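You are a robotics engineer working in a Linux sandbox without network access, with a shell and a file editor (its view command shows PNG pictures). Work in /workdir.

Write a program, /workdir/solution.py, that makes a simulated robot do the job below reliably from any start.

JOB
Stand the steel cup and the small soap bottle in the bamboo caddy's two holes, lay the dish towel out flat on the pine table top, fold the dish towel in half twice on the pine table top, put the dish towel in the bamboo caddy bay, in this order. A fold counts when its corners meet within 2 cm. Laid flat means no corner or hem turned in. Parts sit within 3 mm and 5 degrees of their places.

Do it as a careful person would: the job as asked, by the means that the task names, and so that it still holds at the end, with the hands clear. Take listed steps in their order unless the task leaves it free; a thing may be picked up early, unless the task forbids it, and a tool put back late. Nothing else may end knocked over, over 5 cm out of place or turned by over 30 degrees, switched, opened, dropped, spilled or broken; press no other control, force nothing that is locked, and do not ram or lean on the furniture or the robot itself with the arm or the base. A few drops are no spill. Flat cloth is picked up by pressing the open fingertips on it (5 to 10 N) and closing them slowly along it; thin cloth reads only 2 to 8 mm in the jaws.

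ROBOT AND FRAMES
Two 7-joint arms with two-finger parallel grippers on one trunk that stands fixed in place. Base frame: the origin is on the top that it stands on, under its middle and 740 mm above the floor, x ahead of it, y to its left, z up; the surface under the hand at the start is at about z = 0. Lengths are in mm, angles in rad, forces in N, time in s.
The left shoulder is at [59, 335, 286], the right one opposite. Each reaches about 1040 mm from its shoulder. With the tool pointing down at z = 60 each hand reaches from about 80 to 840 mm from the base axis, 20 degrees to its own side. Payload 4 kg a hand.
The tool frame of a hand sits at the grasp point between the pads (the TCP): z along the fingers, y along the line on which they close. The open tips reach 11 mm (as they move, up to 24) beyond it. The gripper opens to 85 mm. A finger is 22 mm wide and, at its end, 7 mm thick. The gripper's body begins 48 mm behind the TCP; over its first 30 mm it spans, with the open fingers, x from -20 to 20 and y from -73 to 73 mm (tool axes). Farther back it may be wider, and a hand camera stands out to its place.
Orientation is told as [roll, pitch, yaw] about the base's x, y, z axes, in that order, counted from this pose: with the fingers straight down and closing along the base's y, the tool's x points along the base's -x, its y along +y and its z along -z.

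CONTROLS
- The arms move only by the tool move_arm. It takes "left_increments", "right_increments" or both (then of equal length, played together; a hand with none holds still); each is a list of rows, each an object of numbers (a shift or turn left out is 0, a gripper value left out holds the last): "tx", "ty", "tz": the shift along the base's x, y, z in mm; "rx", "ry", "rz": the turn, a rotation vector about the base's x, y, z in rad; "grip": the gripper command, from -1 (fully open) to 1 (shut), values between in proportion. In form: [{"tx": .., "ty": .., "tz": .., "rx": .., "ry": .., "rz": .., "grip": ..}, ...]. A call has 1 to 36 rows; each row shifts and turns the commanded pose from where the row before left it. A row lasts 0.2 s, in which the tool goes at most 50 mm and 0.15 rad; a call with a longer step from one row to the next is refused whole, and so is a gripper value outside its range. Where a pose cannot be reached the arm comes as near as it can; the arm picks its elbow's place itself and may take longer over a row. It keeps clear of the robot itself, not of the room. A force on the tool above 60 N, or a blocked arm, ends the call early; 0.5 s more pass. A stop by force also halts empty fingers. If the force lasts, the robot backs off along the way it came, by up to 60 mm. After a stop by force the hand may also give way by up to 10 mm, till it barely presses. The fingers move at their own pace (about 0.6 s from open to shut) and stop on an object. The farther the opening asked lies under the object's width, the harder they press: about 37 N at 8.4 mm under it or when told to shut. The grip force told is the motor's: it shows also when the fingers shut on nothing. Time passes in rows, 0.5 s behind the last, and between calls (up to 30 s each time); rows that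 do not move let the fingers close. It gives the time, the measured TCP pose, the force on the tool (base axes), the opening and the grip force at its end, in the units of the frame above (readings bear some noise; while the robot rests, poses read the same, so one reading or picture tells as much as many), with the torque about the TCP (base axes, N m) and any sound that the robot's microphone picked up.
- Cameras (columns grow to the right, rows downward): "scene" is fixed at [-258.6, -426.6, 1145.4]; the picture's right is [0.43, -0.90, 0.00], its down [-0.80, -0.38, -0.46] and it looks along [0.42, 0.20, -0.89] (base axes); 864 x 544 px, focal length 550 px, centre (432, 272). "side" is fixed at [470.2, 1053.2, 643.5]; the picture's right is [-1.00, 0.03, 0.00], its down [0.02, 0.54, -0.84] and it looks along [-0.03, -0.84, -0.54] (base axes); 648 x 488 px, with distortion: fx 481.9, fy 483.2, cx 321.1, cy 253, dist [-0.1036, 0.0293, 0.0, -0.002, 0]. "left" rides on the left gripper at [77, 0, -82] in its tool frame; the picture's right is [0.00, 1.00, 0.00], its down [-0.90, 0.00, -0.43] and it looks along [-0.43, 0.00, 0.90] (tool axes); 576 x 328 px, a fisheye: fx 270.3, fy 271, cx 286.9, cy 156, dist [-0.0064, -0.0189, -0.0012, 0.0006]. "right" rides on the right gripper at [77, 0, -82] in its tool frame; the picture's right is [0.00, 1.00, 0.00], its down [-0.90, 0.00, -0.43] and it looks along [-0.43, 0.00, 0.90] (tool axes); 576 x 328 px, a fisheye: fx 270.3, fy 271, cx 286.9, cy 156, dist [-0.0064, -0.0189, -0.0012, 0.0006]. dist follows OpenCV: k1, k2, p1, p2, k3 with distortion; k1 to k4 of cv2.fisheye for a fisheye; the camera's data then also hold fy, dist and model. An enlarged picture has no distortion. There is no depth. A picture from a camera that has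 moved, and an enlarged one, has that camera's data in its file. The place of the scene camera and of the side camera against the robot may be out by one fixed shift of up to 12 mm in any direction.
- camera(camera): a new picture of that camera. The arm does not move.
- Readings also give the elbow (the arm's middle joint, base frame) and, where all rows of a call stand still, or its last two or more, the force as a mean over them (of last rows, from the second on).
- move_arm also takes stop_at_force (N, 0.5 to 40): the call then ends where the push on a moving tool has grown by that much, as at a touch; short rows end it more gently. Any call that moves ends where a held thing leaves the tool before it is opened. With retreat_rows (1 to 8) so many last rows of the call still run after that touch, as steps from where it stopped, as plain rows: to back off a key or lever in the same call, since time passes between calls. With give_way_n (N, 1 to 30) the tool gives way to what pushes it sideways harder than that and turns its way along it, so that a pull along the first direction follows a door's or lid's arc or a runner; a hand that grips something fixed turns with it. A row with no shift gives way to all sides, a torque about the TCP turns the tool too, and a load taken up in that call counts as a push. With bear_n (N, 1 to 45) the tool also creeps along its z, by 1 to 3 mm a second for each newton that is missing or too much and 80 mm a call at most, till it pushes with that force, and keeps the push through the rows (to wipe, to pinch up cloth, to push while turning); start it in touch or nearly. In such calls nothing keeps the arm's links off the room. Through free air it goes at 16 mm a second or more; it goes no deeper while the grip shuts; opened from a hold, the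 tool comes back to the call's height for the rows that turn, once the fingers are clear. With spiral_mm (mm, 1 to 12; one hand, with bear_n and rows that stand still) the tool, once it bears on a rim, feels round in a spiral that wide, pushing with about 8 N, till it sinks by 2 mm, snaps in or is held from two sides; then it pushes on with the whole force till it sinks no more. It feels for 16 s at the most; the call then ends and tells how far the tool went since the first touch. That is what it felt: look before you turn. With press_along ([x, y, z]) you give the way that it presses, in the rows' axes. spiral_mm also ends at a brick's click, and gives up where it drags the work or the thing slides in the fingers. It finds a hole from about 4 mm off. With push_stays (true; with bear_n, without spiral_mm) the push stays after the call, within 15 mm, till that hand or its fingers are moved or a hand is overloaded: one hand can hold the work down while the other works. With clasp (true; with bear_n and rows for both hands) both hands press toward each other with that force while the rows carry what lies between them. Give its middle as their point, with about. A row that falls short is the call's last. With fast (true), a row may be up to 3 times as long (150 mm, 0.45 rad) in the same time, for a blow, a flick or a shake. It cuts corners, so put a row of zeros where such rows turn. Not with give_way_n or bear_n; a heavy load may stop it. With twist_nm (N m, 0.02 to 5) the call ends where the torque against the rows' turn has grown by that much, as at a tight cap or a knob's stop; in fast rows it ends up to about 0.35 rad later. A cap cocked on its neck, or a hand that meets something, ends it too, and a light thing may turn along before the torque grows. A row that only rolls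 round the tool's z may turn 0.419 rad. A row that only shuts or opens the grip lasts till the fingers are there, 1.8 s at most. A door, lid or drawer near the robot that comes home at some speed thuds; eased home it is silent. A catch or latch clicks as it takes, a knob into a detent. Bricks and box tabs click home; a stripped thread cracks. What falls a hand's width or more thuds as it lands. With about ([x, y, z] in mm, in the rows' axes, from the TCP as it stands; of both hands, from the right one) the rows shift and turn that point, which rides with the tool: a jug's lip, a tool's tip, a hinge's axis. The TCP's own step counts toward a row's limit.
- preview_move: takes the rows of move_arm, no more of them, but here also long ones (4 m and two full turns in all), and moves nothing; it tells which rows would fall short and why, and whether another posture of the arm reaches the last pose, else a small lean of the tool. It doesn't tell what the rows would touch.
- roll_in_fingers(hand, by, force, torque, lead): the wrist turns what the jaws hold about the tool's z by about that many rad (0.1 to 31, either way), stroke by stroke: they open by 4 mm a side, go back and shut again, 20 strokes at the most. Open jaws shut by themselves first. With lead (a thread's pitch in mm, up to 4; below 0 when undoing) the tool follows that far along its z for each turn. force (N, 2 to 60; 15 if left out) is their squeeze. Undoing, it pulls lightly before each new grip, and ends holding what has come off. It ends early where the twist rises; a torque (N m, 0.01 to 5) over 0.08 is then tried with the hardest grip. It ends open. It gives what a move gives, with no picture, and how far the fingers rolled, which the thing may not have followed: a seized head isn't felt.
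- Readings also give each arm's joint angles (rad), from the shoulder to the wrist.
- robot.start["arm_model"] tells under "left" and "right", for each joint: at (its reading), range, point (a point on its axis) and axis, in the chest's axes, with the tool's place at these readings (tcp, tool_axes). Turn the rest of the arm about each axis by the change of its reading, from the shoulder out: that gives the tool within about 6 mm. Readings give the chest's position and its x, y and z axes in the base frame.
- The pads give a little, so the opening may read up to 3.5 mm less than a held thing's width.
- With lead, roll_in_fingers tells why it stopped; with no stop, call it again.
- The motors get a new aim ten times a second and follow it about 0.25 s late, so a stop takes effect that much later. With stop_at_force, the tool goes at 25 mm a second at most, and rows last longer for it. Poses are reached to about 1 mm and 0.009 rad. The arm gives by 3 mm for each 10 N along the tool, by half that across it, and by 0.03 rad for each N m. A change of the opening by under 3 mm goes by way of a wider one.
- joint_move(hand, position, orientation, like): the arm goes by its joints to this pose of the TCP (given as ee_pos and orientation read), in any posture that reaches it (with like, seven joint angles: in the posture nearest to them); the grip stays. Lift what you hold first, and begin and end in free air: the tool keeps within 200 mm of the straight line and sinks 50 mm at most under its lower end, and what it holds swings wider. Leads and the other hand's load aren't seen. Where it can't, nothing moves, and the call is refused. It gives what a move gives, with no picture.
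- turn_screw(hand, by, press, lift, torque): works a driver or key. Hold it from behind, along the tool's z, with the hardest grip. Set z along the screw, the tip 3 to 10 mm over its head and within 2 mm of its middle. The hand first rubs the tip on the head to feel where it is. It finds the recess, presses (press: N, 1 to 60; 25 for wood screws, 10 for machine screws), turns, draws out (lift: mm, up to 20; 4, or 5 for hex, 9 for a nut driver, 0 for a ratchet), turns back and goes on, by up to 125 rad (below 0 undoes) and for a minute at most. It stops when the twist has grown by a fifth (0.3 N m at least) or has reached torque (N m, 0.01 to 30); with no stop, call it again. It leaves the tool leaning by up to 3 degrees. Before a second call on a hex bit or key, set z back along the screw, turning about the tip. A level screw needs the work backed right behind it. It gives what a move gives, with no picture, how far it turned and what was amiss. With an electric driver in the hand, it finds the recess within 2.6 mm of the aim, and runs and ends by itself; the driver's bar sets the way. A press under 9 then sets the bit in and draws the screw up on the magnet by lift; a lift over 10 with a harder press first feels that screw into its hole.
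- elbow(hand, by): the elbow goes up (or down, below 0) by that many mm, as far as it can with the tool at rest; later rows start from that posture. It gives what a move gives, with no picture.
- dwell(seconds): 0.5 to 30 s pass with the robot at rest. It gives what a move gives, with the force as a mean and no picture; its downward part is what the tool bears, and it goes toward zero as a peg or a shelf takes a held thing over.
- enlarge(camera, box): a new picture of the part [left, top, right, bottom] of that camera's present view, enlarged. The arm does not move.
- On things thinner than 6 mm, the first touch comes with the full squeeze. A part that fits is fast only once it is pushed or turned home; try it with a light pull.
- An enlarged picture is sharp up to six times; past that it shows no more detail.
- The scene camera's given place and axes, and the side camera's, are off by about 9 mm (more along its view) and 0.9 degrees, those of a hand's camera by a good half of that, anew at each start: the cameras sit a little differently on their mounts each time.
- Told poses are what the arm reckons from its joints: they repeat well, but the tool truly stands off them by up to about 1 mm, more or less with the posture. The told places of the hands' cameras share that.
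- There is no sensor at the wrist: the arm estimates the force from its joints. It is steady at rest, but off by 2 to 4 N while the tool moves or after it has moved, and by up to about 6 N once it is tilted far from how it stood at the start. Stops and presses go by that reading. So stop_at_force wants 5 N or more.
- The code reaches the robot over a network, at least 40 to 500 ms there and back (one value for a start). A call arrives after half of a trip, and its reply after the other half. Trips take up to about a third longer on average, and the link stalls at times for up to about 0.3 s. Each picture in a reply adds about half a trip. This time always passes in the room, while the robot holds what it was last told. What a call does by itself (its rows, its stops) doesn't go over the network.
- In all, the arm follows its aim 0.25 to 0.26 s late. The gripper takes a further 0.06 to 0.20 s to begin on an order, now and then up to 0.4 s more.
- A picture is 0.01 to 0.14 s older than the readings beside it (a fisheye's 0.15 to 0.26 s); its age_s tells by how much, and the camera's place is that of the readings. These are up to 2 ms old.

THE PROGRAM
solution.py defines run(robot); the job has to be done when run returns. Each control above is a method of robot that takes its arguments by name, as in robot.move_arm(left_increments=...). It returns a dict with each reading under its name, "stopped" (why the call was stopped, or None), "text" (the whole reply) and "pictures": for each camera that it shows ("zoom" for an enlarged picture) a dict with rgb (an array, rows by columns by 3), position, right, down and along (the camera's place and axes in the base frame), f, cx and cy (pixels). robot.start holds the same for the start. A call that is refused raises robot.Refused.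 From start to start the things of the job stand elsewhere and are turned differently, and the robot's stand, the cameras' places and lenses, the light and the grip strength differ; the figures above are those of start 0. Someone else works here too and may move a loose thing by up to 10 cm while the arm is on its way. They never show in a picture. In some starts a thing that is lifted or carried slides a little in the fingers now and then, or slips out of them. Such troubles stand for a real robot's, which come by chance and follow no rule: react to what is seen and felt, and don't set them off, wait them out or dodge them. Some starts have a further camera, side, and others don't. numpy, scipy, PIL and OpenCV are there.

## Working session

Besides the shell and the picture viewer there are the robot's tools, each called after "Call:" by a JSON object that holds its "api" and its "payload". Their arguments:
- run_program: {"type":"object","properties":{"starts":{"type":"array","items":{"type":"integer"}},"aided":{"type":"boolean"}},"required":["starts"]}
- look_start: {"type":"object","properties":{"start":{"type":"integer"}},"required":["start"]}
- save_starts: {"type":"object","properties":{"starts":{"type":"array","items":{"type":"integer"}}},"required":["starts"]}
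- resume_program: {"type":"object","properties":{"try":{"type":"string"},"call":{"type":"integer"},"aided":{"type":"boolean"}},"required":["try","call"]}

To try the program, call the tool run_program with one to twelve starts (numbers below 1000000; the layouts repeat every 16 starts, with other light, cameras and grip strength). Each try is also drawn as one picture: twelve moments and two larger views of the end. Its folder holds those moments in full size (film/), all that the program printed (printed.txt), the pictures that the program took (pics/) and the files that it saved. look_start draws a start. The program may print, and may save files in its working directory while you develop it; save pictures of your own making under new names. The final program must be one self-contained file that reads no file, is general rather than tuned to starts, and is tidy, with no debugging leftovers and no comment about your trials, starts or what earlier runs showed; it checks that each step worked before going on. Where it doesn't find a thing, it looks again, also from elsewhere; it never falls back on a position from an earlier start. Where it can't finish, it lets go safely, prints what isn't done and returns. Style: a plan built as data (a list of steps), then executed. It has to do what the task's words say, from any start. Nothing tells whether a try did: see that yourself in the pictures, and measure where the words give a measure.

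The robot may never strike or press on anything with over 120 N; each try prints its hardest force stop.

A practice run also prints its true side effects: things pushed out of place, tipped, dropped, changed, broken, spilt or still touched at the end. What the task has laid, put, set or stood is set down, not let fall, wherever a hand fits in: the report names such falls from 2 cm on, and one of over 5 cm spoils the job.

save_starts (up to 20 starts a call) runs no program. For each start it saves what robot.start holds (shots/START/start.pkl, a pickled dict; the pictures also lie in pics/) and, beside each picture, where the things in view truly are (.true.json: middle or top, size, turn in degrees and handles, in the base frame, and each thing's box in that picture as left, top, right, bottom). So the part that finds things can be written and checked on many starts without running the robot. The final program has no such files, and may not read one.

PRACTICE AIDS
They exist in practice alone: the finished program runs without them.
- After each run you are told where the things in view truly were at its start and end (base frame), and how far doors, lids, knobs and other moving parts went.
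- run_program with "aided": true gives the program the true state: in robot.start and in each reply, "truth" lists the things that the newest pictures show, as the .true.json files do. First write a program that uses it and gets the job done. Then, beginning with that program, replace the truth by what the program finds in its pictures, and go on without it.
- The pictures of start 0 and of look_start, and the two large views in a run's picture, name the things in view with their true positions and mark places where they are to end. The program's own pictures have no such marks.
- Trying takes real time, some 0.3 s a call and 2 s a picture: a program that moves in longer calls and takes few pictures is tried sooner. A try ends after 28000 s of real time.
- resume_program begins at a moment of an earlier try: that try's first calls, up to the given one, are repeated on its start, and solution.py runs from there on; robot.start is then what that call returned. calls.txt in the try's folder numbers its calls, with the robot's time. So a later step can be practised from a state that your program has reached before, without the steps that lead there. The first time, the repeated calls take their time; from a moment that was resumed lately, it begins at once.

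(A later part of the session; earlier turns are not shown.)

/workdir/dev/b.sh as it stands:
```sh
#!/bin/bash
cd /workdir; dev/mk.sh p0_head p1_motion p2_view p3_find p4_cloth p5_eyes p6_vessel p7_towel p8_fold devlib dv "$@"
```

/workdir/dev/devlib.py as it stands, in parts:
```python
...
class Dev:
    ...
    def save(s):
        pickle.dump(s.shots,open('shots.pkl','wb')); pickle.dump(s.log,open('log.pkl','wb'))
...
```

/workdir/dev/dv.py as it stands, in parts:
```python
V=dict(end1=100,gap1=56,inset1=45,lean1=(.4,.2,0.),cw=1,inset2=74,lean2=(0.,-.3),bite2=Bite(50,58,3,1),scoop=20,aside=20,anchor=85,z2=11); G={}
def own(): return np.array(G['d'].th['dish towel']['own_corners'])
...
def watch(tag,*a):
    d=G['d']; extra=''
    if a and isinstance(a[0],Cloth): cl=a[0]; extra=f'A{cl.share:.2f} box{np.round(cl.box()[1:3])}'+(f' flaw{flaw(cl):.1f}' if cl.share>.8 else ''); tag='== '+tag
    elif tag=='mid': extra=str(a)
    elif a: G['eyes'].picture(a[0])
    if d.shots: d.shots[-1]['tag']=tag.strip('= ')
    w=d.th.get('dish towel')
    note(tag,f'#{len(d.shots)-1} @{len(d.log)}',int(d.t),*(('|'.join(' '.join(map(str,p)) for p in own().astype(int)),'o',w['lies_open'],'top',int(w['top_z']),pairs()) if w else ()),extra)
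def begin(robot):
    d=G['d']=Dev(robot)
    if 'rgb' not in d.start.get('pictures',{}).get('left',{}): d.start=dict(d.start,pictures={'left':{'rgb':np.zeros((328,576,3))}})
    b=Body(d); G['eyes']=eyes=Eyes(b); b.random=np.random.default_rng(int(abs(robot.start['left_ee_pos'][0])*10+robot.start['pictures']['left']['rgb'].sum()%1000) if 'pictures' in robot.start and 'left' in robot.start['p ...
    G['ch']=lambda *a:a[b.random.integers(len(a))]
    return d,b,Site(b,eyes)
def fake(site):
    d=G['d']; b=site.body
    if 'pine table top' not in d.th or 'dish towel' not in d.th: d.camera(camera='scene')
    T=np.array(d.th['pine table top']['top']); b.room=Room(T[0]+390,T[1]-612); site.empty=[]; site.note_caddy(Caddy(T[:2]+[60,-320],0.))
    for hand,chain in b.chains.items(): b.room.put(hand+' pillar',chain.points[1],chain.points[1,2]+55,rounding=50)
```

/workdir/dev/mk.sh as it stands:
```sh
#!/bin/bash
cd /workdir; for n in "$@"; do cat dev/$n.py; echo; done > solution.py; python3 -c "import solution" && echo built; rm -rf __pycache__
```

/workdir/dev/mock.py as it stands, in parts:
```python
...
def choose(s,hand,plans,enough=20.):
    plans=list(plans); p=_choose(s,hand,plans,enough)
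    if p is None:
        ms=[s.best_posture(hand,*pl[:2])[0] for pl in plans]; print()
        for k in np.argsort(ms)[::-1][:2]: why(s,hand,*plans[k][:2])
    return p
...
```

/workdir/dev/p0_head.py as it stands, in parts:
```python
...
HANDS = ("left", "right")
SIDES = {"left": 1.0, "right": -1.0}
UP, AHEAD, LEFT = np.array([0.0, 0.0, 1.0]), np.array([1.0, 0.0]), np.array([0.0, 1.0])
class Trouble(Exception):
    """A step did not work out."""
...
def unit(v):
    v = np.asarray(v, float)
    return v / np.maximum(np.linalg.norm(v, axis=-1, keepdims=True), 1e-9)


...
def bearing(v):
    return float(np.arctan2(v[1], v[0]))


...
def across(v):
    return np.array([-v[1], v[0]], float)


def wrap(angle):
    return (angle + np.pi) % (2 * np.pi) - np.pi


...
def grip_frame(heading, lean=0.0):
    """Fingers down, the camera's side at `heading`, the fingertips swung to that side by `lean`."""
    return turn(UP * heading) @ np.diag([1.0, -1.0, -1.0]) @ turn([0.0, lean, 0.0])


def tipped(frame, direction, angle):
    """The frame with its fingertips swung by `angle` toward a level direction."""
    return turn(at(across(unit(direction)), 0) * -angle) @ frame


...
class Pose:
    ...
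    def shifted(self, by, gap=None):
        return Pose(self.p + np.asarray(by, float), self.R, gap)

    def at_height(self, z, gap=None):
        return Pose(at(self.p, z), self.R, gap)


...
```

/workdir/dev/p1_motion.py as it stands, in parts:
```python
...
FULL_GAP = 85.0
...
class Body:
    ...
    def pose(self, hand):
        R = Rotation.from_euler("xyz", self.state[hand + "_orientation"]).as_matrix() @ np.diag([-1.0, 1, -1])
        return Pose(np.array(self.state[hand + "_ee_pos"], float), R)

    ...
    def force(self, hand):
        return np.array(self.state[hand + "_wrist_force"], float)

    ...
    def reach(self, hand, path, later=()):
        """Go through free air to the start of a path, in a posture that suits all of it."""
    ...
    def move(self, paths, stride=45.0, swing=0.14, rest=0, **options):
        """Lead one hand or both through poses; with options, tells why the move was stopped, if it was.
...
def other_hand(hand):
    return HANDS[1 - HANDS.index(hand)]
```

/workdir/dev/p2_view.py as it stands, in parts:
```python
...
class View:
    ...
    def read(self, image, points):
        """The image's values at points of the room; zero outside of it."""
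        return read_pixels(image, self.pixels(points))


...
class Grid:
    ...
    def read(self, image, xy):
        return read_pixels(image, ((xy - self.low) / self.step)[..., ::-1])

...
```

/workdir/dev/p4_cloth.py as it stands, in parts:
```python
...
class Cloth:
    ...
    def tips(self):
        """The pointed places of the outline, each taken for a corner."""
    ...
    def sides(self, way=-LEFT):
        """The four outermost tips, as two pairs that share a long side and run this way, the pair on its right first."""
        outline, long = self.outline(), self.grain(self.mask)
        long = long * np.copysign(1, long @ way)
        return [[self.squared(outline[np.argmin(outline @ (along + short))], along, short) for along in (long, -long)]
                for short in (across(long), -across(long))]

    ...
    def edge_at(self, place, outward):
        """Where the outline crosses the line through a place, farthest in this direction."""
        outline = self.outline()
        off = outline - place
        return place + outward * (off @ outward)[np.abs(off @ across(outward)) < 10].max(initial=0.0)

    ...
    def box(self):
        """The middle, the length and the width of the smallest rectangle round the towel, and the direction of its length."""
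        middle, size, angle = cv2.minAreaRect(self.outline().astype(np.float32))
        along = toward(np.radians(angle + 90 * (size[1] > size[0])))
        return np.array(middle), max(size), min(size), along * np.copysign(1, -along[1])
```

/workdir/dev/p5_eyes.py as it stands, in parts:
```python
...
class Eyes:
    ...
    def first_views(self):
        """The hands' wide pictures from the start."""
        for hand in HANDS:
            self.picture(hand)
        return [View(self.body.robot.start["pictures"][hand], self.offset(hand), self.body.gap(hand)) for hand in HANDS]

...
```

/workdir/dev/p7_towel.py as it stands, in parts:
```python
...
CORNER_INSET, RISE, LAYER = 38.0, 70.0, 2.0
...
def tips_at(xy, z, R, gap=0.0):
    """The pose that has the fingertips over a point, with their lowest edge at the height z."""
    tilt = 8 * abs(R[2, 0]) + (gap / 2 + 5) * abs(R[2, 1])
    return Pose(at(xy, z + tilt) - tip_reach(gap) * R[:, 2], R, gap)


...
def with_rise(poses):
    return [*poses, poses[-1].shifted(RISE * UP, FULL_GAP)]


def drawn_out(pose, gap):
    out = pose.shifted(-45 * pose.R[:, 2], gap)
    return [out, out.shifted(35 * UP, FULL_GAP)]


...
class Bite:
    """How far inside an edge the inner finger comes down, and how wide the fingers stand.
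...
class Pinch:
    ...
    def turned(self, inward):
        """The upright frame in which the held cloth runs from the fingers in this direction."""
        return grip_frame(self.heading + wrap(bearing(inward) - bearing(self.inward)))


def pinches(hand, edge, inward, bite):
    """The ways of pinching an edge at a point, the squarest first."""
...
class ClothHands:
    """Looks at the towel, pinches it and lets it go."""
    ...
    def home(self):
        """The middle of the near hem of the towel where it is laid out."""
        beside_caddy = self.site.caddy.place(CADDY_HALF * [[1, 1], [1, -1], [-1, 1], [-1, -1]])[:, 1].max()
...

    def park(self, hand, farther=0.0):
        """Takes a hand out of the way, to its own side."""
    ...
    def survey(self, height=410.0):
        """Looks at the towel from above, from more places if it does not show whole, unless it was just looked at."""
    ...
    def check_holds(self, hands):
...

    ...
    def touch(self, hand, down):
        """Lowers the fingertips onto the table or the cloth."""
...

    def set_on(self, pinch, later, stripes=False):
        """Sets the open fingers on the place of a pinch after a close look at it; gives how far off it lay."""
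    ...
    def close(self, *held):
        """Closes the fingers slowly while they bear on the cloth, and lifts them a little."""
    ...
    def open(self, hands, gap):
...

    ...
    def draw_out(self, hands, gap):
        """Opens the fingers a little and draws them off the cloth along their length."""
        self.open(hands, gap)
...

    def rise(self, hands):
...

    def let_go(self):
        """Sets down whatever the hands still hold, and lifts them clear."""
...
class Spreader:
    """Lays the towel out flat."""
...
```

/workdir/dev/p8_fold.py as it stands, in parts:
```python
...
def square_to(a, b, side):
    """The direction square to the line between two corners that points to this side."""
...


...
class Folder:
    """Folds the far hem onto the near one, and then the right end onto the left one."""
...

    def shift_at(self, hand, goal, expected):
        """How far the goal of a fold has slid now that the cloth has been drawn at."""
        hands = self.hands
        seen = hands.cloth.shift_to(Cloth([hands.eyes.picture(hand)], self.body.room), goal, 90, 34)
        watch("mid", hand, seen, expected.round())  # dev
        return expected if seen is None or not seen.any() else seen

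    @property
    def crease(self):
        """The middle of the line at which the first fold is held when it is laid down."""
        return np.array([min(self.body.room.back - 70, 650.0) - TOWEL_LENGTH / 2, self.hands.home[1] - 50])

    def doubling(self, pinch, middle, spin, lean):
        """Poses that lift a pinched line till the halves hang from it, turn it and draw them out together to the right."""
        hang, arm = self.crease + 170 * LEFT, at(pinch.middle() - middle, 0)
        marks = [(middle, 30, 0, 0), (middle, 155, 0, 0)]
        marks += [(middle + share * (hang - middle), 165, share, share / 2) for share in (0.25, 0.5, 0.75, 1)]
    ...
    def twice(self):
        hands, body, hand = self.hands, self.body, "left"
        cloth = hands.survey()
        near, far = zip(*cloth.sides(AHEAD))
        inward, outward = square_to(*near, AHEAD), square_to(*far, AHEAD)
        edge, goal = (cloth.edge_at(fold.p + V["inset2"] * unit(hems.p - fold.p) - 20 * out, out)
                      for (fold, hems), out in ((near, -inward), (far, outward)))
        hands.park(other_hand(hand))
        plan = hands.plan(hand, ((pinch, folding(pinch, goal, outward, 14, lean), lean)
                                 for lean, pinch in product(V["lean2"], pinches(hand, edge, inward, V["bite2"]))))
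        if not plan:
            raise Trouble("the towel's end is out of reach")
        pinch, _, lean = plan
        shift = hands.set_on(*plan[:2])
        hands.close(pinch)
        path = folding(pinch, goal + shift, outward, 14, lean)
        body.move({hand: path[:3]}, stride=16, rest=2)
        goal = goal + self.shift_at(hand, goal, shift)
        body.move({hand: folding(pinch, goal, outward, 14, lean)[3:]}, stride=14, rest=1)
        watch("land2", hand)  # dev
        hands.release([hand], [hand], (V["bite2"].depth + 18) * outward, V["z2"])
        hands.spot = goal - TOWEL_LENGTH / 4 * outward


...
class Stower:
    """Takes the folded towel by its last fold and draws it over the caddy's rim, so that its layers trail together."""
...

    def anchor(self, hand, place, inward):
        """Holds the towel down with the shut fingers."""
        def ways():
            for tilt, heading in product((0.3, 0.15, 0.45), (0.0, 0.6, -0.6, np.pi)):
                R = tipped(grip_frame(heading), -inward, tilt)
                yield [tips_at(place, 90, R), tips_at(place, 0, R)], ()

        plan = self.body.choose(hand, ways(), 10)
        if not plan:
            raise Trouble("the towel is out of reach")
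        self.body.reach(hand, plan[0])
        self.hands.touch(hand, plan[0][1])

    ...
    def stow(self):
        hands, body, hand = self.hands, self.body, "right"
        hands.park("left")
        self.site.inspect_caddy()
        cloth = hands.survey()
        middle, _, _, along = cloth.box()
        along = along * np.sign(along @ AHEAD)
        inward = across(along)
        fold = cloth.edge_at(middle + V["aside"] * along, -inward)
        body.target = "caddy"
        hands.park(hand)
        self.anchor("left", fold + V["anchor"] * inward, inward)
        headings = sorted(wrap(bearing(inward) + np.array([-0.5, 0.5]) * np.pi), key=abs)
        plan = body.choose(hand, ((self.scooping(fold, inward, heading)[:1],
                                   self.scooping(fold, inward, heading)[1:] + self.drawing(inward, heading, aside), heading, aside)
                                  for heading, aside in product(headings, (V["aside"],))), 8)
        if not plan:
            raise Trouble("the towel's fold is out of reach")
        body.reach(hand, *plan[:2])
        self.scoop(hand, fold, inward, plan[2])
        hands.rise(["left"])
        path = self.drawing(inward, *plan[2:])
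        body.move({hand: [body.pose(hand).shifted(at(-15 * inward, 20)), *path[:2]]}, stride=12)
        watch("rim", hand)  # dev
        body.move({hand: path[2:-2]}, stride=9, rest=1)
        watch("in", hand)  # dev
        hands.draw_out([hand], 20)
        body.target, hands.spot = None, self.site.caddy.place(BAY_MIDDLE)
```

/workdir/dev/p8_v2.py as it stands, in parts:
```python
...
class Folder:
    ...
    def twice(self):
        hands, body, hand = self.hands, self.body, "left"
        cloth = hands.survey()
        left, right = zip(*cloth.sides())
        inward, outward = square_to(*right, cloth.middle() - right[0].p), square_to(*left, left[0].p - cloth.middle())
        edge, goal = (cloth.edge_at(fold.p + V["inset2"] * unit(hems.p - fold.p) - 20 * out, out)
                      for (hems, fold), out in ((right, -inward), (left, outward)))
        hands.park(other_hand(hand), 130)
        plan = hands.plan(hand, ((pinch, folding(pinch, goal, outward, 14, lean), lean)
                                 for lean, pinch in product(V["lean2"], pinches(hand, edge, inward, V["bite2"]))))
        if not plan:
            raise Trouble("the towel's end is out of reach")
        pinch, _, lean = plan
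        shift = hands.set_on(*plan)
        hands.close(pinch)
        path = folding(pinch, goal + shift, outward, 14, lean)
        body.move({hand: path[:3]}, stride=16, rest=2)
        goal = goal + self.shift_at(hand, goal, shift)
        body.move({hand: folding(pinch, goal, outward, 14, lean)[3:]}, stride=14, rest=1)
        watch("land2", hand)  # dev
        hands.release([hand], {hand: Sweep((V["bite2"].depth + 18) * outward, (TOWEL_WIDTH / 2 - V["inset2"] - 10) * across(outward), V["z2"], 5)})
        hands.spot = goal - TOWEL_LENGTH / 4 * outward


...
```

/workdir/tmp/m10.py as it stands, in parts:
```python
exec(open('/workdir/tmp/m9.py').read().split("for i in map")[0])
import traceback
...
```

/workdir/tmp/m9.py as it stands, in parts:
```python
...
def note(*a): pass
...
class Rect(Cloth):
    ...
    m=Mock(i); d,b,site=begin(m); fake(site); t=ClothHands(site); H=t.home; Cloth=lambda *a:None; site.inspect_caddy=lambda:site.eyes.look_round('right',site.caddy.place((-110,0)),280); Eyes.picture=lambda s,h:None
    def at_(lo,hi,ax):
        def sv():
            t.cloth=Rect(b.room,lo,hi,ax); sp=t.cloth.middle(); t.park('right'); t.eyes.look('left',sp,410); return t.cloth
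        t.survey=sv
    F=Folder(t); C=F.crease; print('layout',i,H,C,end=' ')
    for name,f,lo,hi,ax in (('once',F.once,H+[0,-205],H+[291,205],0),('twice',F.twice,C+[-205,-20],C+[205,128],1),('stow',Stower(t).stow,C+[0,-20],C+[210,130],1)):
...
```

```bash
cd /workdir && python3 tmp/fs.py 039 2>/dev/null | grep -E "^---|fold2|under|rim|  in |stow" | cut -c1-130; python3 tmp/fs.py 038 2>/dev/null | grep -E "^---|nudged|fold2" | cut -c1-130 | head -30; grep -h -A1 -B1 "^nudge " runs/038_*/notes.txt | cut -c1-110 | head -24
```

```text
--- 160
  fold2  #29 L1 mv(-46, -12,z 7) L2( 15, 11,z 2) L3(  6, 40,z 4) L4(  0, 25,z32) top 65 ALL 41 box[221. 155.]
  under  #32 L1 mv(  0,   0,z 6) L2( 14, 11,z 2) L3(  4, 41,z 5) L4(  1, 28,z34) top 40 ALL 41 
  rim    #33 L1 mv(115,-314,z 6) L2( 18,  2,z 2) L3( 20, 34,z 8) L4(  2, 17,z29) top 81 ALL 39 
  in     #34 L1 mv(  8,-135,z36) L2( 13,  1,z39) L3( 22, 37,z47) L4(-17, -1,z59) top 59 ALL 56 
  stow   #35 L1 mv(  4, -11,z33) L2( 12,  0,z37) L3( 23, 36,z48) L4(-17, -2,z59) top 59 ALL 56 box[244. 167.]
--- 161
  fold2  #35 L1 mv(  0,  -1,z 1) L2( -3, -6,z 3) L3(  1, -1,z 6) L4(-12,-11,z 1) top 25 ALL 17 box[214. 158.]
--- 162
  fold2  #28 L1 mv( -1,   1,z 6) L2(  3, -7,z 4) L3( 12, 12,z13) L4( -8, -7,z 4) top 30 ALL 29 box[222. 153.]
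  under  #31 L1 mv(  0,  -1,z 6) L2(  3, -7,z 4) L3( 12, 12,z13) L4( -8, -7,z 4) top 33 ALL 29 
  rim    #32 L1 mv( 35,-406,z 6) L2(  3, -7,z 5) L3( 10,  9,z14) L4(-15,-18,z 1) top 76 ALL 39 
  in     #33 L1 mv( 11,-139,z30) L2(  3, -1,z31) L3(  6, -4,z44) L4(-26,-10,z 9) top 51 ALL 48 
  stow   #34 L1 mv(  5,  -9,z28) L2(  3, -1,z30) L3(  6, -5,z42) L4(-27, -9,z 9) top 42 ALL 47 box[204. 178.]
--- 163
  fold2  #30 L1 mv(  0,   0,z 3) L2( 15,-14,z 3) L3( 55,-25,z11) L4(-23,-25,z 6) top 33 ALL 78 box[217. 140.]
  under  #33 L1 mv(  0,   0,z 3) L2( 15,-14,z 4) L3( 55,-25,z11) L4(-23,-26,z 6) top 35 ALL 78 
  rim    #34 L1 mv( 10,-344,z 3) L2( 20,-10,z 7) L3( 58,-35,z 8) L4(-21,-76,z 2) top 75 ALL 89 
  in     #35 L1 mv(  7,-165,z47) L2( 20,  1,z39) L3( 59, -4,z19) L4(-23,-32,z 9) top 53 ALL 87 
  stow   #36 L1 mv(  4,  -8,z46) L2( 20,  1,z38) L3( 59, -4,z18) L4(-23,-30,z 8) top 52 ALL 87 box[211. 155.]
--- 164
--- 166
  fold2  #28 L1 mv(  1,  -1,z13) L2( 16,  2,z 8) L3( 12, -1,z 8) L4( -9,-10,z11) top 36 ALL 28 box[211. 154.]
  under  #31 L1 mv(  0,   0,z13) L2( 16,  1,z 8) L3( 12, -1,z 8) L4( -9,-10,z11) top 35 ALL 27 
  rim    #32 L1 mv( 85,-315,z13) L2( 16,  0,z 9) L3( 11, -6,z 7) L4( -9,-16,z10) top 73 ALL 30 
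  in     #33 L1 mv(  5,-157,z44) L2( 18,  0,z45) L3( 13,  1,z40) L4(-11,  5,z31) top 45 ALL 33 
  stow   #34 L1 mv(  5, -10,z43) L2( 18, -1,z44) L3( 13,  0,z39) L4(-10,  5,z30) top 44 ALL 32 box[215. 170.]
--- 167
--- 168
  fold2  #28 L1 mv(  0,   0,z 5) L2( 24, -5,z 3) L3( 13,-10,z 8) L4(-21,-15,z 8) top 21 ALL 46 box[211. 177.]
  under  #31 L1 mv(  0,   0,z 5) L2( 24, -5,z 3) L3( 13,-10,z 8) L4(-21,-15,z 8) top 24 ALL 46 
  rim    #32 L1 mv( 51,-330,z 7) L2( 23, -6,z 3) L3( 14,-22,z 9) L4(-22,-30,z 7) top 69 ALL 51 
  in     #33 L1 mv( -6,-167,z43) L2( 26,  1,z43) L3( 20,  0,z30) L4(-20,  2,z19) top 43 ALL 52 
  stow   #34 L1 mv(  4, -10,z42) L2( 27,  0,z43) L3( 21, -1,z30) L4(-19,  2,z18) top 43 ALL 52 box[202. 199.]
--- 169
  fold2  #28 L1 mv( -1,   0,z 1) L2( -1,  2,z 3) L3( 10,  3,z 6) L4( -1, -2,z 7) top 28 ALL 12 box[211. 153.]
  under  #31 L1 mv(  0,   0,z 1) L2( -1,  2,z 3) L3( 10,  3,z 6) L4( -1, -2,z 7) top 27 ALL 12 
  rim    #32 L1 mv( -4,-481,z 1) L2( -1,  2,z 3) L3( 10,  1,z 6) L4( -1, -6,z 7) top 69 ALL 13 
  in     #33 L1 mv(  8,-135,z38) L2( -7, -1,z23) L3(  5, -2,z28) L4( -5,-64,z16) top 41 ALL 68 
  stow   #34 L1 mv(  5,  -9,z38) L2( -8, -1,z23) L3(  4, -2,z27) L4( -7,-64,z15) top 41 ALL 68 box[203. 167.]
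--- 172
  fold2  #35 L1 mv( -1,   0,z 1) L2( 13, -8,z 3) L3(-14, -3,z 8) L4( -8,-12,z 8) top 27 ALL 28 box[213. 156.]
  under  #38 L1 mv(  0,   0,z 1) L2( 13, -8,z 3) L3(-14, -3,z 8) L4( -8,-12,z 8) top 28 ALL 28 
  rim    #39 L1 mv( 38,-344,z 1) L2( 12, -8,z 3) L3( -8,-29,z10) L4( -6,-39,z 5) top 72 ALL 40 
  in     #40 L1 mv( -1,-157,z38) L2( 13, -2,z35) L3( -6, -7,z22) L4( -6,-13,z19) top 42 ALL 27 
  stow   #41 L1 mv(  4,  -8,z36) L2( 13, -2,z33) L3( -6, -6,z21) L4( -6,-12,z18) top 42 ALL 26 box[214. 168.]
--- 174
  fold2  #39 L1 mv(  0,  -1,z15) L2( 61, 10,z 4) L3( 83,  9,z17) L4( 26,-22,z30) top 47 ALL 84 box[221. 150.]
--- 175
  fold2  #35 L1 mv(  0,   0,z 1) L2(  0, -6,z 4) L3(-15, -6,z 6) L4(-50,-32,z 8) top 32 ALL 60 box[216. 194.]
  under  #38 L1 mv(  0,   0,z 1) L2(  0, -6,z 4) L3(-15, -6,z 6) L4(-50,-32,z 8) top 32 ALL 60 
  rim    #39 L1 mv( 65,-323,z 1) L2(  0, -6,z 7) L3(-15, -5,z 8) L4(-54,-38,z 8) top 80 ALL 66 
  in     #40 L1 mv(  1,-145,z30) L2(  3, -1,z31) L3(-13, -3,z34) L4(-52,-16,z14) top 53 ALL 59 
  stow   #41 L1 mv(  4, -10,z28) L2(  3, -1,z29) L3(-14, -4,z33) L4(-52,-14,z13) top 45 ALL 59 box[211. 198.]
--- 144
  fold2  #48 L1 mv( -2,   1,z 4) L2( -7, -1,z 5) L3( -5, -8,z 6) L4( -6,-12,z27) top 27 ALL 27 box[211. 158.]
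  nudged #49 L1 mv(  8,   2,z 4) L2( -7, -2,z 5) L3( -5, -8,z 5) L4( -6,-12,z27) top 27 ALL 27 box[208. 155.]
--- 145
  fold2  #35 L1 mv( -1,   2,z 1) L2(-15,  2,z 3) L3( -9,  5,z14) L4(  2,-15,z19) top 44 ALL 29 box[217. 151.]
  nudged #36 L1 mv(  3,  10,z 1) L2(-15,  3,z 3) L3( -9,  6,z12) L4(  1,-15,z19) top 44 ALL 29 box[216. 151.]
--- 146
  fold2  #28 L1 mv(  0,   0,z 1) L2(  0, -3,z 7) L3(  5, -6,z 7) L4(  4,-15,z14) top 22 ALL 20 box[207. 155.]
  nudged #29 L1 mv(  1,  11,z 1) L2( -1, -4,z 6) L3(  4, -6,z 7) L4(  3,-15,z15) top 22 ALL 21 box[208. 155.]
--- 147
--- 148
  fold2  #35 L1 mv(  0,   0,z 2) L2(-18,-12,z 1) L3(  3, -6,z 7) L4(  8,-37,z25) top 47 ALL 44 box[220. 158.]
  nudged #36 L1 mv(  2,  10,z 2) L2(-19,-11,z 1) L3(  3, -6,z 6) L4(  7,-37,z25) top 47 ALL 44 box[220. 157.]
--- 151
--- 153
  fold2  #36 L1 mv( -2,   2,z 2) L2(-13, -6,z 2) L3(  8, -4,z 4) L4( -9,-16,z21) top 37 ALL 27 box[209. 156.]
  nudged #37 L1 mv(-10,  -1,z 2) L2(-12, -6,z 1) L3(  8, -4,z 4) L4( -9,-16,z21) top 36 ALL 27 box[209. 155.]
--- 155
  fold2  #32 L1 mv( -2,   1,z 3) L2( -2, -1,z 4) L3( 12,  1,z19) L4(  9, -5,z10) top 26 ALL 21 box[208. 159.]
  nudged #33 L1 mv(  2,  11,z 4) L2( -3, -2,z 5) L3( 11,  1,z19) L4(  8, -6,z11) top 25 ALL 20 box[210. 159.]
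--- 156
  fold2  #40 L1 mv(  0,  -1,z 1) L2(-26,  0,z 1) L3(-16,-43,z26) L4(-10,-30,z23) top 36 ALL 52 box[206. 164.]
  nudged #41 L1 mv(  1,  10,z 1) L2(-27,  0,z 1) L3(-17,-43,z26) L4(-11,-30,z23) top 35 ALL 53 box[207. 163.]
--- 157
--- 158
  fold2  #41 L1 mv( -2,   0,z 6) L2( -8, -1,z11) L3( 54, 11,z 9) L4( 29,-43,z33) top 34 ALL 64 box[208. 166.]
  nudged #42 L1 mv(  8,   1,z 6) L2( -8, -1,z11) L3( 54, 10,z 6) L4( 25,-46,z25) top 34 ALL 66 box[212. 162.]
--- 159
== fold2 #48 @264 569 304 218 5|311 219 4|305 207 27|306 211 6 o 0.26 top 27 P 7 21 ALL 27 A0.26 box[211. 158.
nudge [8. 0.] 4.9
== nudged #49 @271 582 312 219 5|319 221 4|313 209 27|314 213 5 o 0.26 top 27 P 7 22 ALL 27 A0.26 box[208. 155
--
== fold2 #35 @171 426 300 200 3|315 198 1|317 183 19|306 203 14 o 0.26 top 44 P 15 23 ALL 29 A0.26 box[217. 15
nudge [ 0. 10.] 3.8
== nudged #36 @180 445 303 211 3|318 208 1|319 193 19|309 214 12 o 0.26 top 44 P 15 24 ALL 29 A0.26 box[216. 1
--
== fold2 #28 @141 257 343 205 1|343 202 7|348 199 7|347 190 14 o 0.26 top 22 P 7 11 ALL 20 A0.26 box[207. 155.
nudge [ 0. 10.] 3.2
== nudged #29 @148 268 344 216 1|343 212 6|348 210 7|347 201 15 o 0.25 top 22 P 6 12 ALL 21 A0.26 box[208. 155
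--
== fold2 #35 @214 554 272 306 1|290 318 2|298 281 25|293 312 7 o 0.27 top 47 P 22 36 ALL 44 A0.27 box[220. 158
nudge [ 0. 10.] 3.9
== nudged #36 @223 574 273 317 1|292 328 2|299 291 25|295 322 6 o 0.27 top 47 P 22 37 ALL 44 A0.27 box[220. 15
--
== fold2 #36 @223 453 328 190 2|341 196 2|332 180 21|349 192 4 o 0.26 top 37 P 14 27 ALL 27 A0.26 box[209. 156
nudge [-8.  0.] 4.7
== nudged #37 @236 477 319 189 1|331 195 2|322 179 21|339 191 4 o 0.26 top 36 P 13 27 ALL 27 A0.26 box[209. 15
--
== fold2 #32 @175 359 318 196 4|320 197 3|329 192 10|332 198 19 o 0.27 top 26 P 2 11 ALL 21 A0.26 box[208. 159
nudge [ 0. 10.] 2.4
== nudged #33 @184 375 319 206 5|322 208 4|330 202 11|333 209 19 o 0.28 top 25 P 4 11 ALL 20 A0.26 box[210. 15
--
```

```bash
cd /workdir && python3 - <<'E'
p='dev/p8_fold.py'; s=open(p).read()
a=s.index('    @property\n    def crease'); b=s.index('        hands.park(other_hand(hand))')
s=s[:a]+'''    def doubling(self, pinch, lean):
        """Poses that lift a pinched line till the halves hang from it, and draw them out together toward the robot."""
        line, R = pinch.middle(), pinch.turned(pinch.inward)
        end = np.array([self.hands.home[0] + V["end1"], line[1]])
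        marks = ((line, 30, 0), (line, 155, 0), (end + [170, 0], 165, 0.5), (end + [135, 0], 130, 0.7),
                 (end + [30, 0], 32, 1), (end, 8, 1))
        return [tips_at(xy, z, tipped(R, AHEAD, share * lean)) for xy, z, share in marks]

    def once(self):
        hands, body = self.hands, self.body
        near, far = hands.survey().sides()
        ends = [(a.p + b.p) / 2 for a, b in zip(near, far)]
        inward, bite = across(unit(ends[1] - ends[0])), Bite(V["gap1"] / 2, V["gap1"])

        def ways(hand, end):
            line = end - V["inset1"] * SIDES[hand] * across(inward)
            for pinch, lean in product(pinches(hand, line, inward, bite), V["lean1"]):
                path = self.doubling(pinch, lean)
                yield pinch, path + drawn_out(path[-1], 24)[:1], lean

        hands.park("left")
        plans = {}
        for hand, end in zip(HANDS, ends):
            plans[hand] = hands.plan(hand, ways(hand, end))
            if not plans[hand]:
                raise Trouble("the towel's middle is out of reach")
            hands.set_on(*plans[hand][:2], stripes=True)
        hands.close(*(plan[0] for plan in plans.values()))
        watch("grip1", "left")  # dev
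        paths = {hand: self.doubling(pinch, lean) for hand, (pinch, _, lean) in plans.items()}
        body.move({hand: path[:3] for hand, path in paths.items()}, stride=18, rest=2)
        watch("hang1", "left")  # dev
        hands.check_holds(HANDS)
        body.move({hand: path[3:] for hand, path in paths.items()}, stride=14, rest=1)
        watch("land1", "left")  # dev
        hands.draw_out(HANDS, 24)
        hands.spot = hands.home + [V["end1"] + 50, 0]

    def twice(self):
        hands, body, hand = self.hands, self.body, "left"
        cloth = hands.survey()
        left, right = zip(*cloth.sides())
        inward, outward = square_to(*right, LEFT), square_to(*left, LEFT)
        edge, goal = (cloth.edge_at(fold.p + V["inset2"] * unit(hems.p - fold.p) - 20 * out, out)
                      for (fold, hems), out in ((right, -inward), (left, outward)))
'''+s[b:]
s=s.replace('hands.park(other_hand(hand))','hands.park(other_hand(hand), 130)')
s=s.replace('''    def anchor(self''','''    def turn_round(self):
        """Turns the folded towel on the table, under the open fingertips, so that its folded side faces the caddy."""
        hands, body, hand = self.hands, self.body, "left"
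        middle, _, _, along = hands.survey().box()
        spin, goal = wrap(self.site.caddy.yaw - bearing(along)), hands.home + V["goal"]

        def ways():
            for heading in sorted(np.arange(-np.pi, np.pi, np.pi / 4) + bearing(along), key=lambda h: abs(wrap(h + spin / 2))):
                press = [tips_at(middle + k * (goal - middle), 4 * LAYER, grip_frame(heading + k * spin), V["tgap"]) for k in (0, 0.5, 1)]
                yield [press[0].shifted(RISE * UP, FULL_GAP), press[0]], with_rise(press[1:])

        hands.park(other_hand(hand))
        plan = body.choose(hand, ways(), 12)
        if not plan:
            raise Trouble("the folded towel is out of reach")
        body.reach(hand, *plan)
        hands.touch(hand, plan[0][1].shifted(-4 * LAYER * UP, V["tgap"]))
        note("press", body.force(hand)[2], hands.tips(hand)[2].round(1))  # dev
        body.move({hand: [pose.at_height(body.pose(hand).p[2]) for pose in plan[1][:2]]}, stride=8, swing=0.07, rest=1)
        note("press", body.force(hand)[2])  # dev
        hands.rise([hand])
        hands.spot = goal

    def anchor(self''')
s=s.replace('fold = cloth.edge_at(middle + V["aside"] * along, -inward)','fold = cloth.edge_at(middle - V["aside"] * along, -inward)').replace('(V["aside"],)','(-V["aside"],)')
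open(p,'w').write(s)
p='dev/dv.py'; s=open(p).read()
s=s.replace('lean1=(.4,.2,0.),cw=1,','lean1=(.6,.3),goal=np.array([150.,80]),tgap=80,').replace('end1=100','end1=70')
open(p,'w').write(s)
s=open('tmp/m9.py').read()
a=s.index("    F=Folder(t)"); b=s.index("        at_(lo,hi,ax)")
s=s[:a]+"""    F=Folder(t); W=Stower(t); print('layout',i,H,end=' ')
    for name,f,lo,hi,ax in (('once',F.once,H+[0,-205],H+[291,205],0),('twice',F.twice,H+[50,-205],H+[198,205],0),('turn',W.turn_round,H+[50,0],H+[200,210],0),('stow',W.stow,H+V['goal']+[-105,-75],H+V['goal']+[105,75],1)):
"""+s[b:]
open('tmp/m9.py','w').write(s)
E
dev/b.sh e31; time python3 tmp/m9.py 0 1 4 7 9 12 14 | cut -c1-200
```

```text
built
layout 0 [320.   23.5] once None 58 6 | twice None 32 0 | turn None 19 1 | stow None 54 3 | 
layout 1 [320.   0.] once None 47 2 | twice None 32 0 | turn None 19 1 | stow None 54 3 | 
layout 4 [317.  123.5] 
  left merit -20 miss 0.1 room 37 at [366. 282. 147.] ball 3 [245. 561. 585.] slack -20 j4 at [366. 282.  77.] own 384 mast 298 other 324 q0 [-0.9  1.3 -1.6  1.8  1.   1.4  1.1]
  left merit -20 miss 0.4 room 14 at [366. 282. 112.] ball 3 [241. 511. 620.] slack -20 j4 at [366. 282.  77.] own 349 mast 317 other 353 q0 [-1.3  1.3 -1.6  2.1  1.1  0.9  0.5]
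once TROUBLE the towel's middle is out of reach

layout 7 [267.   23.5] 
  left merit -22 miss 0.1 room 48 at [316. 182. 147.] ball 0 [197. 374. 374.] slack -22 j4 at [330. 182.  34.] own 331 mast 226 other 448 q0 [-0.1  1.3 -1.6  1.7  1.2  1.8 -0.4]
  left merit -23 miss 0.1 room 9 at [316. 182. 147.] ball 3 [323. 438. 596.] slack -23 j4 at [330. 182.  34.] own 313 mast 200 other 575 q0 [-0.7  1.3 -1.6  1.9  1.1  1.3  0.7]
once TROUBLE the towel's middle is out of reach

layout 9 [317.   0.] once None 67 9 | twice None 48 5 | turn None 45 8 | stow None 65 5 | 
layout 12 [320.  123.5] 
  left merit -16 miss 0.2 room 38 at [369. 282.  77.] ball 3 [293. 514. 584.] slack -16 j4 at [369. 282.  77.] own 352 mast 300 other 352 q0 [-1.   1.4 -1.5  1.6  0.8  1.4  1.4]
  left merit -15 miss 0.1 room 39 at [369. 282. 147.] ball 0 [134. 426. 403.] slack -15 j4 at [369. 282.  77.] own 386 mast 300 other 324 q0 [-0.9  1.3 -1.6  1.7  1.   1.4  1.1]
once TROUBLE the towel's middle is out of reach

layout 14 [320.   73.5] once None 47 2 | twice None 43 3 | turn None 29 4 | stow None 47 1 | 
real	0m26.766s
user	0m25.126s
sys	0m0.732s
```

```bash
cd /workdir && sed -i 's/lean1=(.6,.3)/lean1=(.5,.25,0.)/; s/end1=70/end1=110/' dev/dv.py && sed -i 's/H+\[50,-205\],H+\[198,205\]/H+[90,-205],H+[238,205]/; s/H+\[50,0\],H+\[200,210\]/H+[90,0],H+[240,210]/' tmp/m9.py && cat > dev/e32.py <<'E'
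def run(robot):
    d,b,site=begin(robot); fake(site); t=ClothHands(site); S,F,W=Spreader(t),Folder(t),Stower(t); ch=G['ch']
    def attempt(f,n,*a):
        for k in range(n):
            try: f(*a); return True
            except Trouble as e: note('TROUBLE',f.__name__,e); t.let_go()
    try:
        G['eyes'].first_views(); _s=t.survey; cap=[330]
        def survey(*a):
            if d.t>cap[0]: raise TimeoutError
            return _s(*a)
        t.survey=survey
        V.update(gap1=ch(46,64,80),inset1=ch(40,60),lean1=ch((.5,.25,0.),(.25,0.)),tgap=ch(50,80),scoop=ch(20,28),aside=ch(0,25),anchor=ch(70,90)); note({k:V[k] for k in 'gap1 inset1 lean1 tgap scoop aside anchor'.split()})
        if attempt(S.spread,1):
            cap[0]=9999
            if attempt(F.once,2):
                watch('fold1',t.survey())
                if attempt(F.twice,2):
                    watch('fold2',t.survey())
                    if d.t<400 and attempt(W.turn_round,1):
                        watch('turned',t.survey())
                        if d.t<400 and attempt(W.stow,1): watch('stow',t.survey())
    except (Trouble,TimeoutError) as e: print('TROUBLE',repr(e)); note('END',e)
    finally: d.save()
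E
dev/b.sh e32; time python3 tmp/m9.py 4 7 9 12 | cut -c1-200
```

```text
built
layout 4 [317.  123.5] once None 49 3 | twice None 43 3 | turn None 53 10 | stow None 62 5 | 
layout 7 [267.   23.5] once None 53 5 | twice None 68 10 | turn None 37 6 | stow None 83 11 | 
layout 9 [317.   0.] once None 65 8 | twice None 32 0 | turn None 22 2 | stow None 70 7 | 
layout 12 [320.  123.5] once None 67 8 | twice None 43 3 | turn None 30 4 | stow None 51 2 | 
real	0m22.756s
user	0m20.440s
sys	0m1.036s
```

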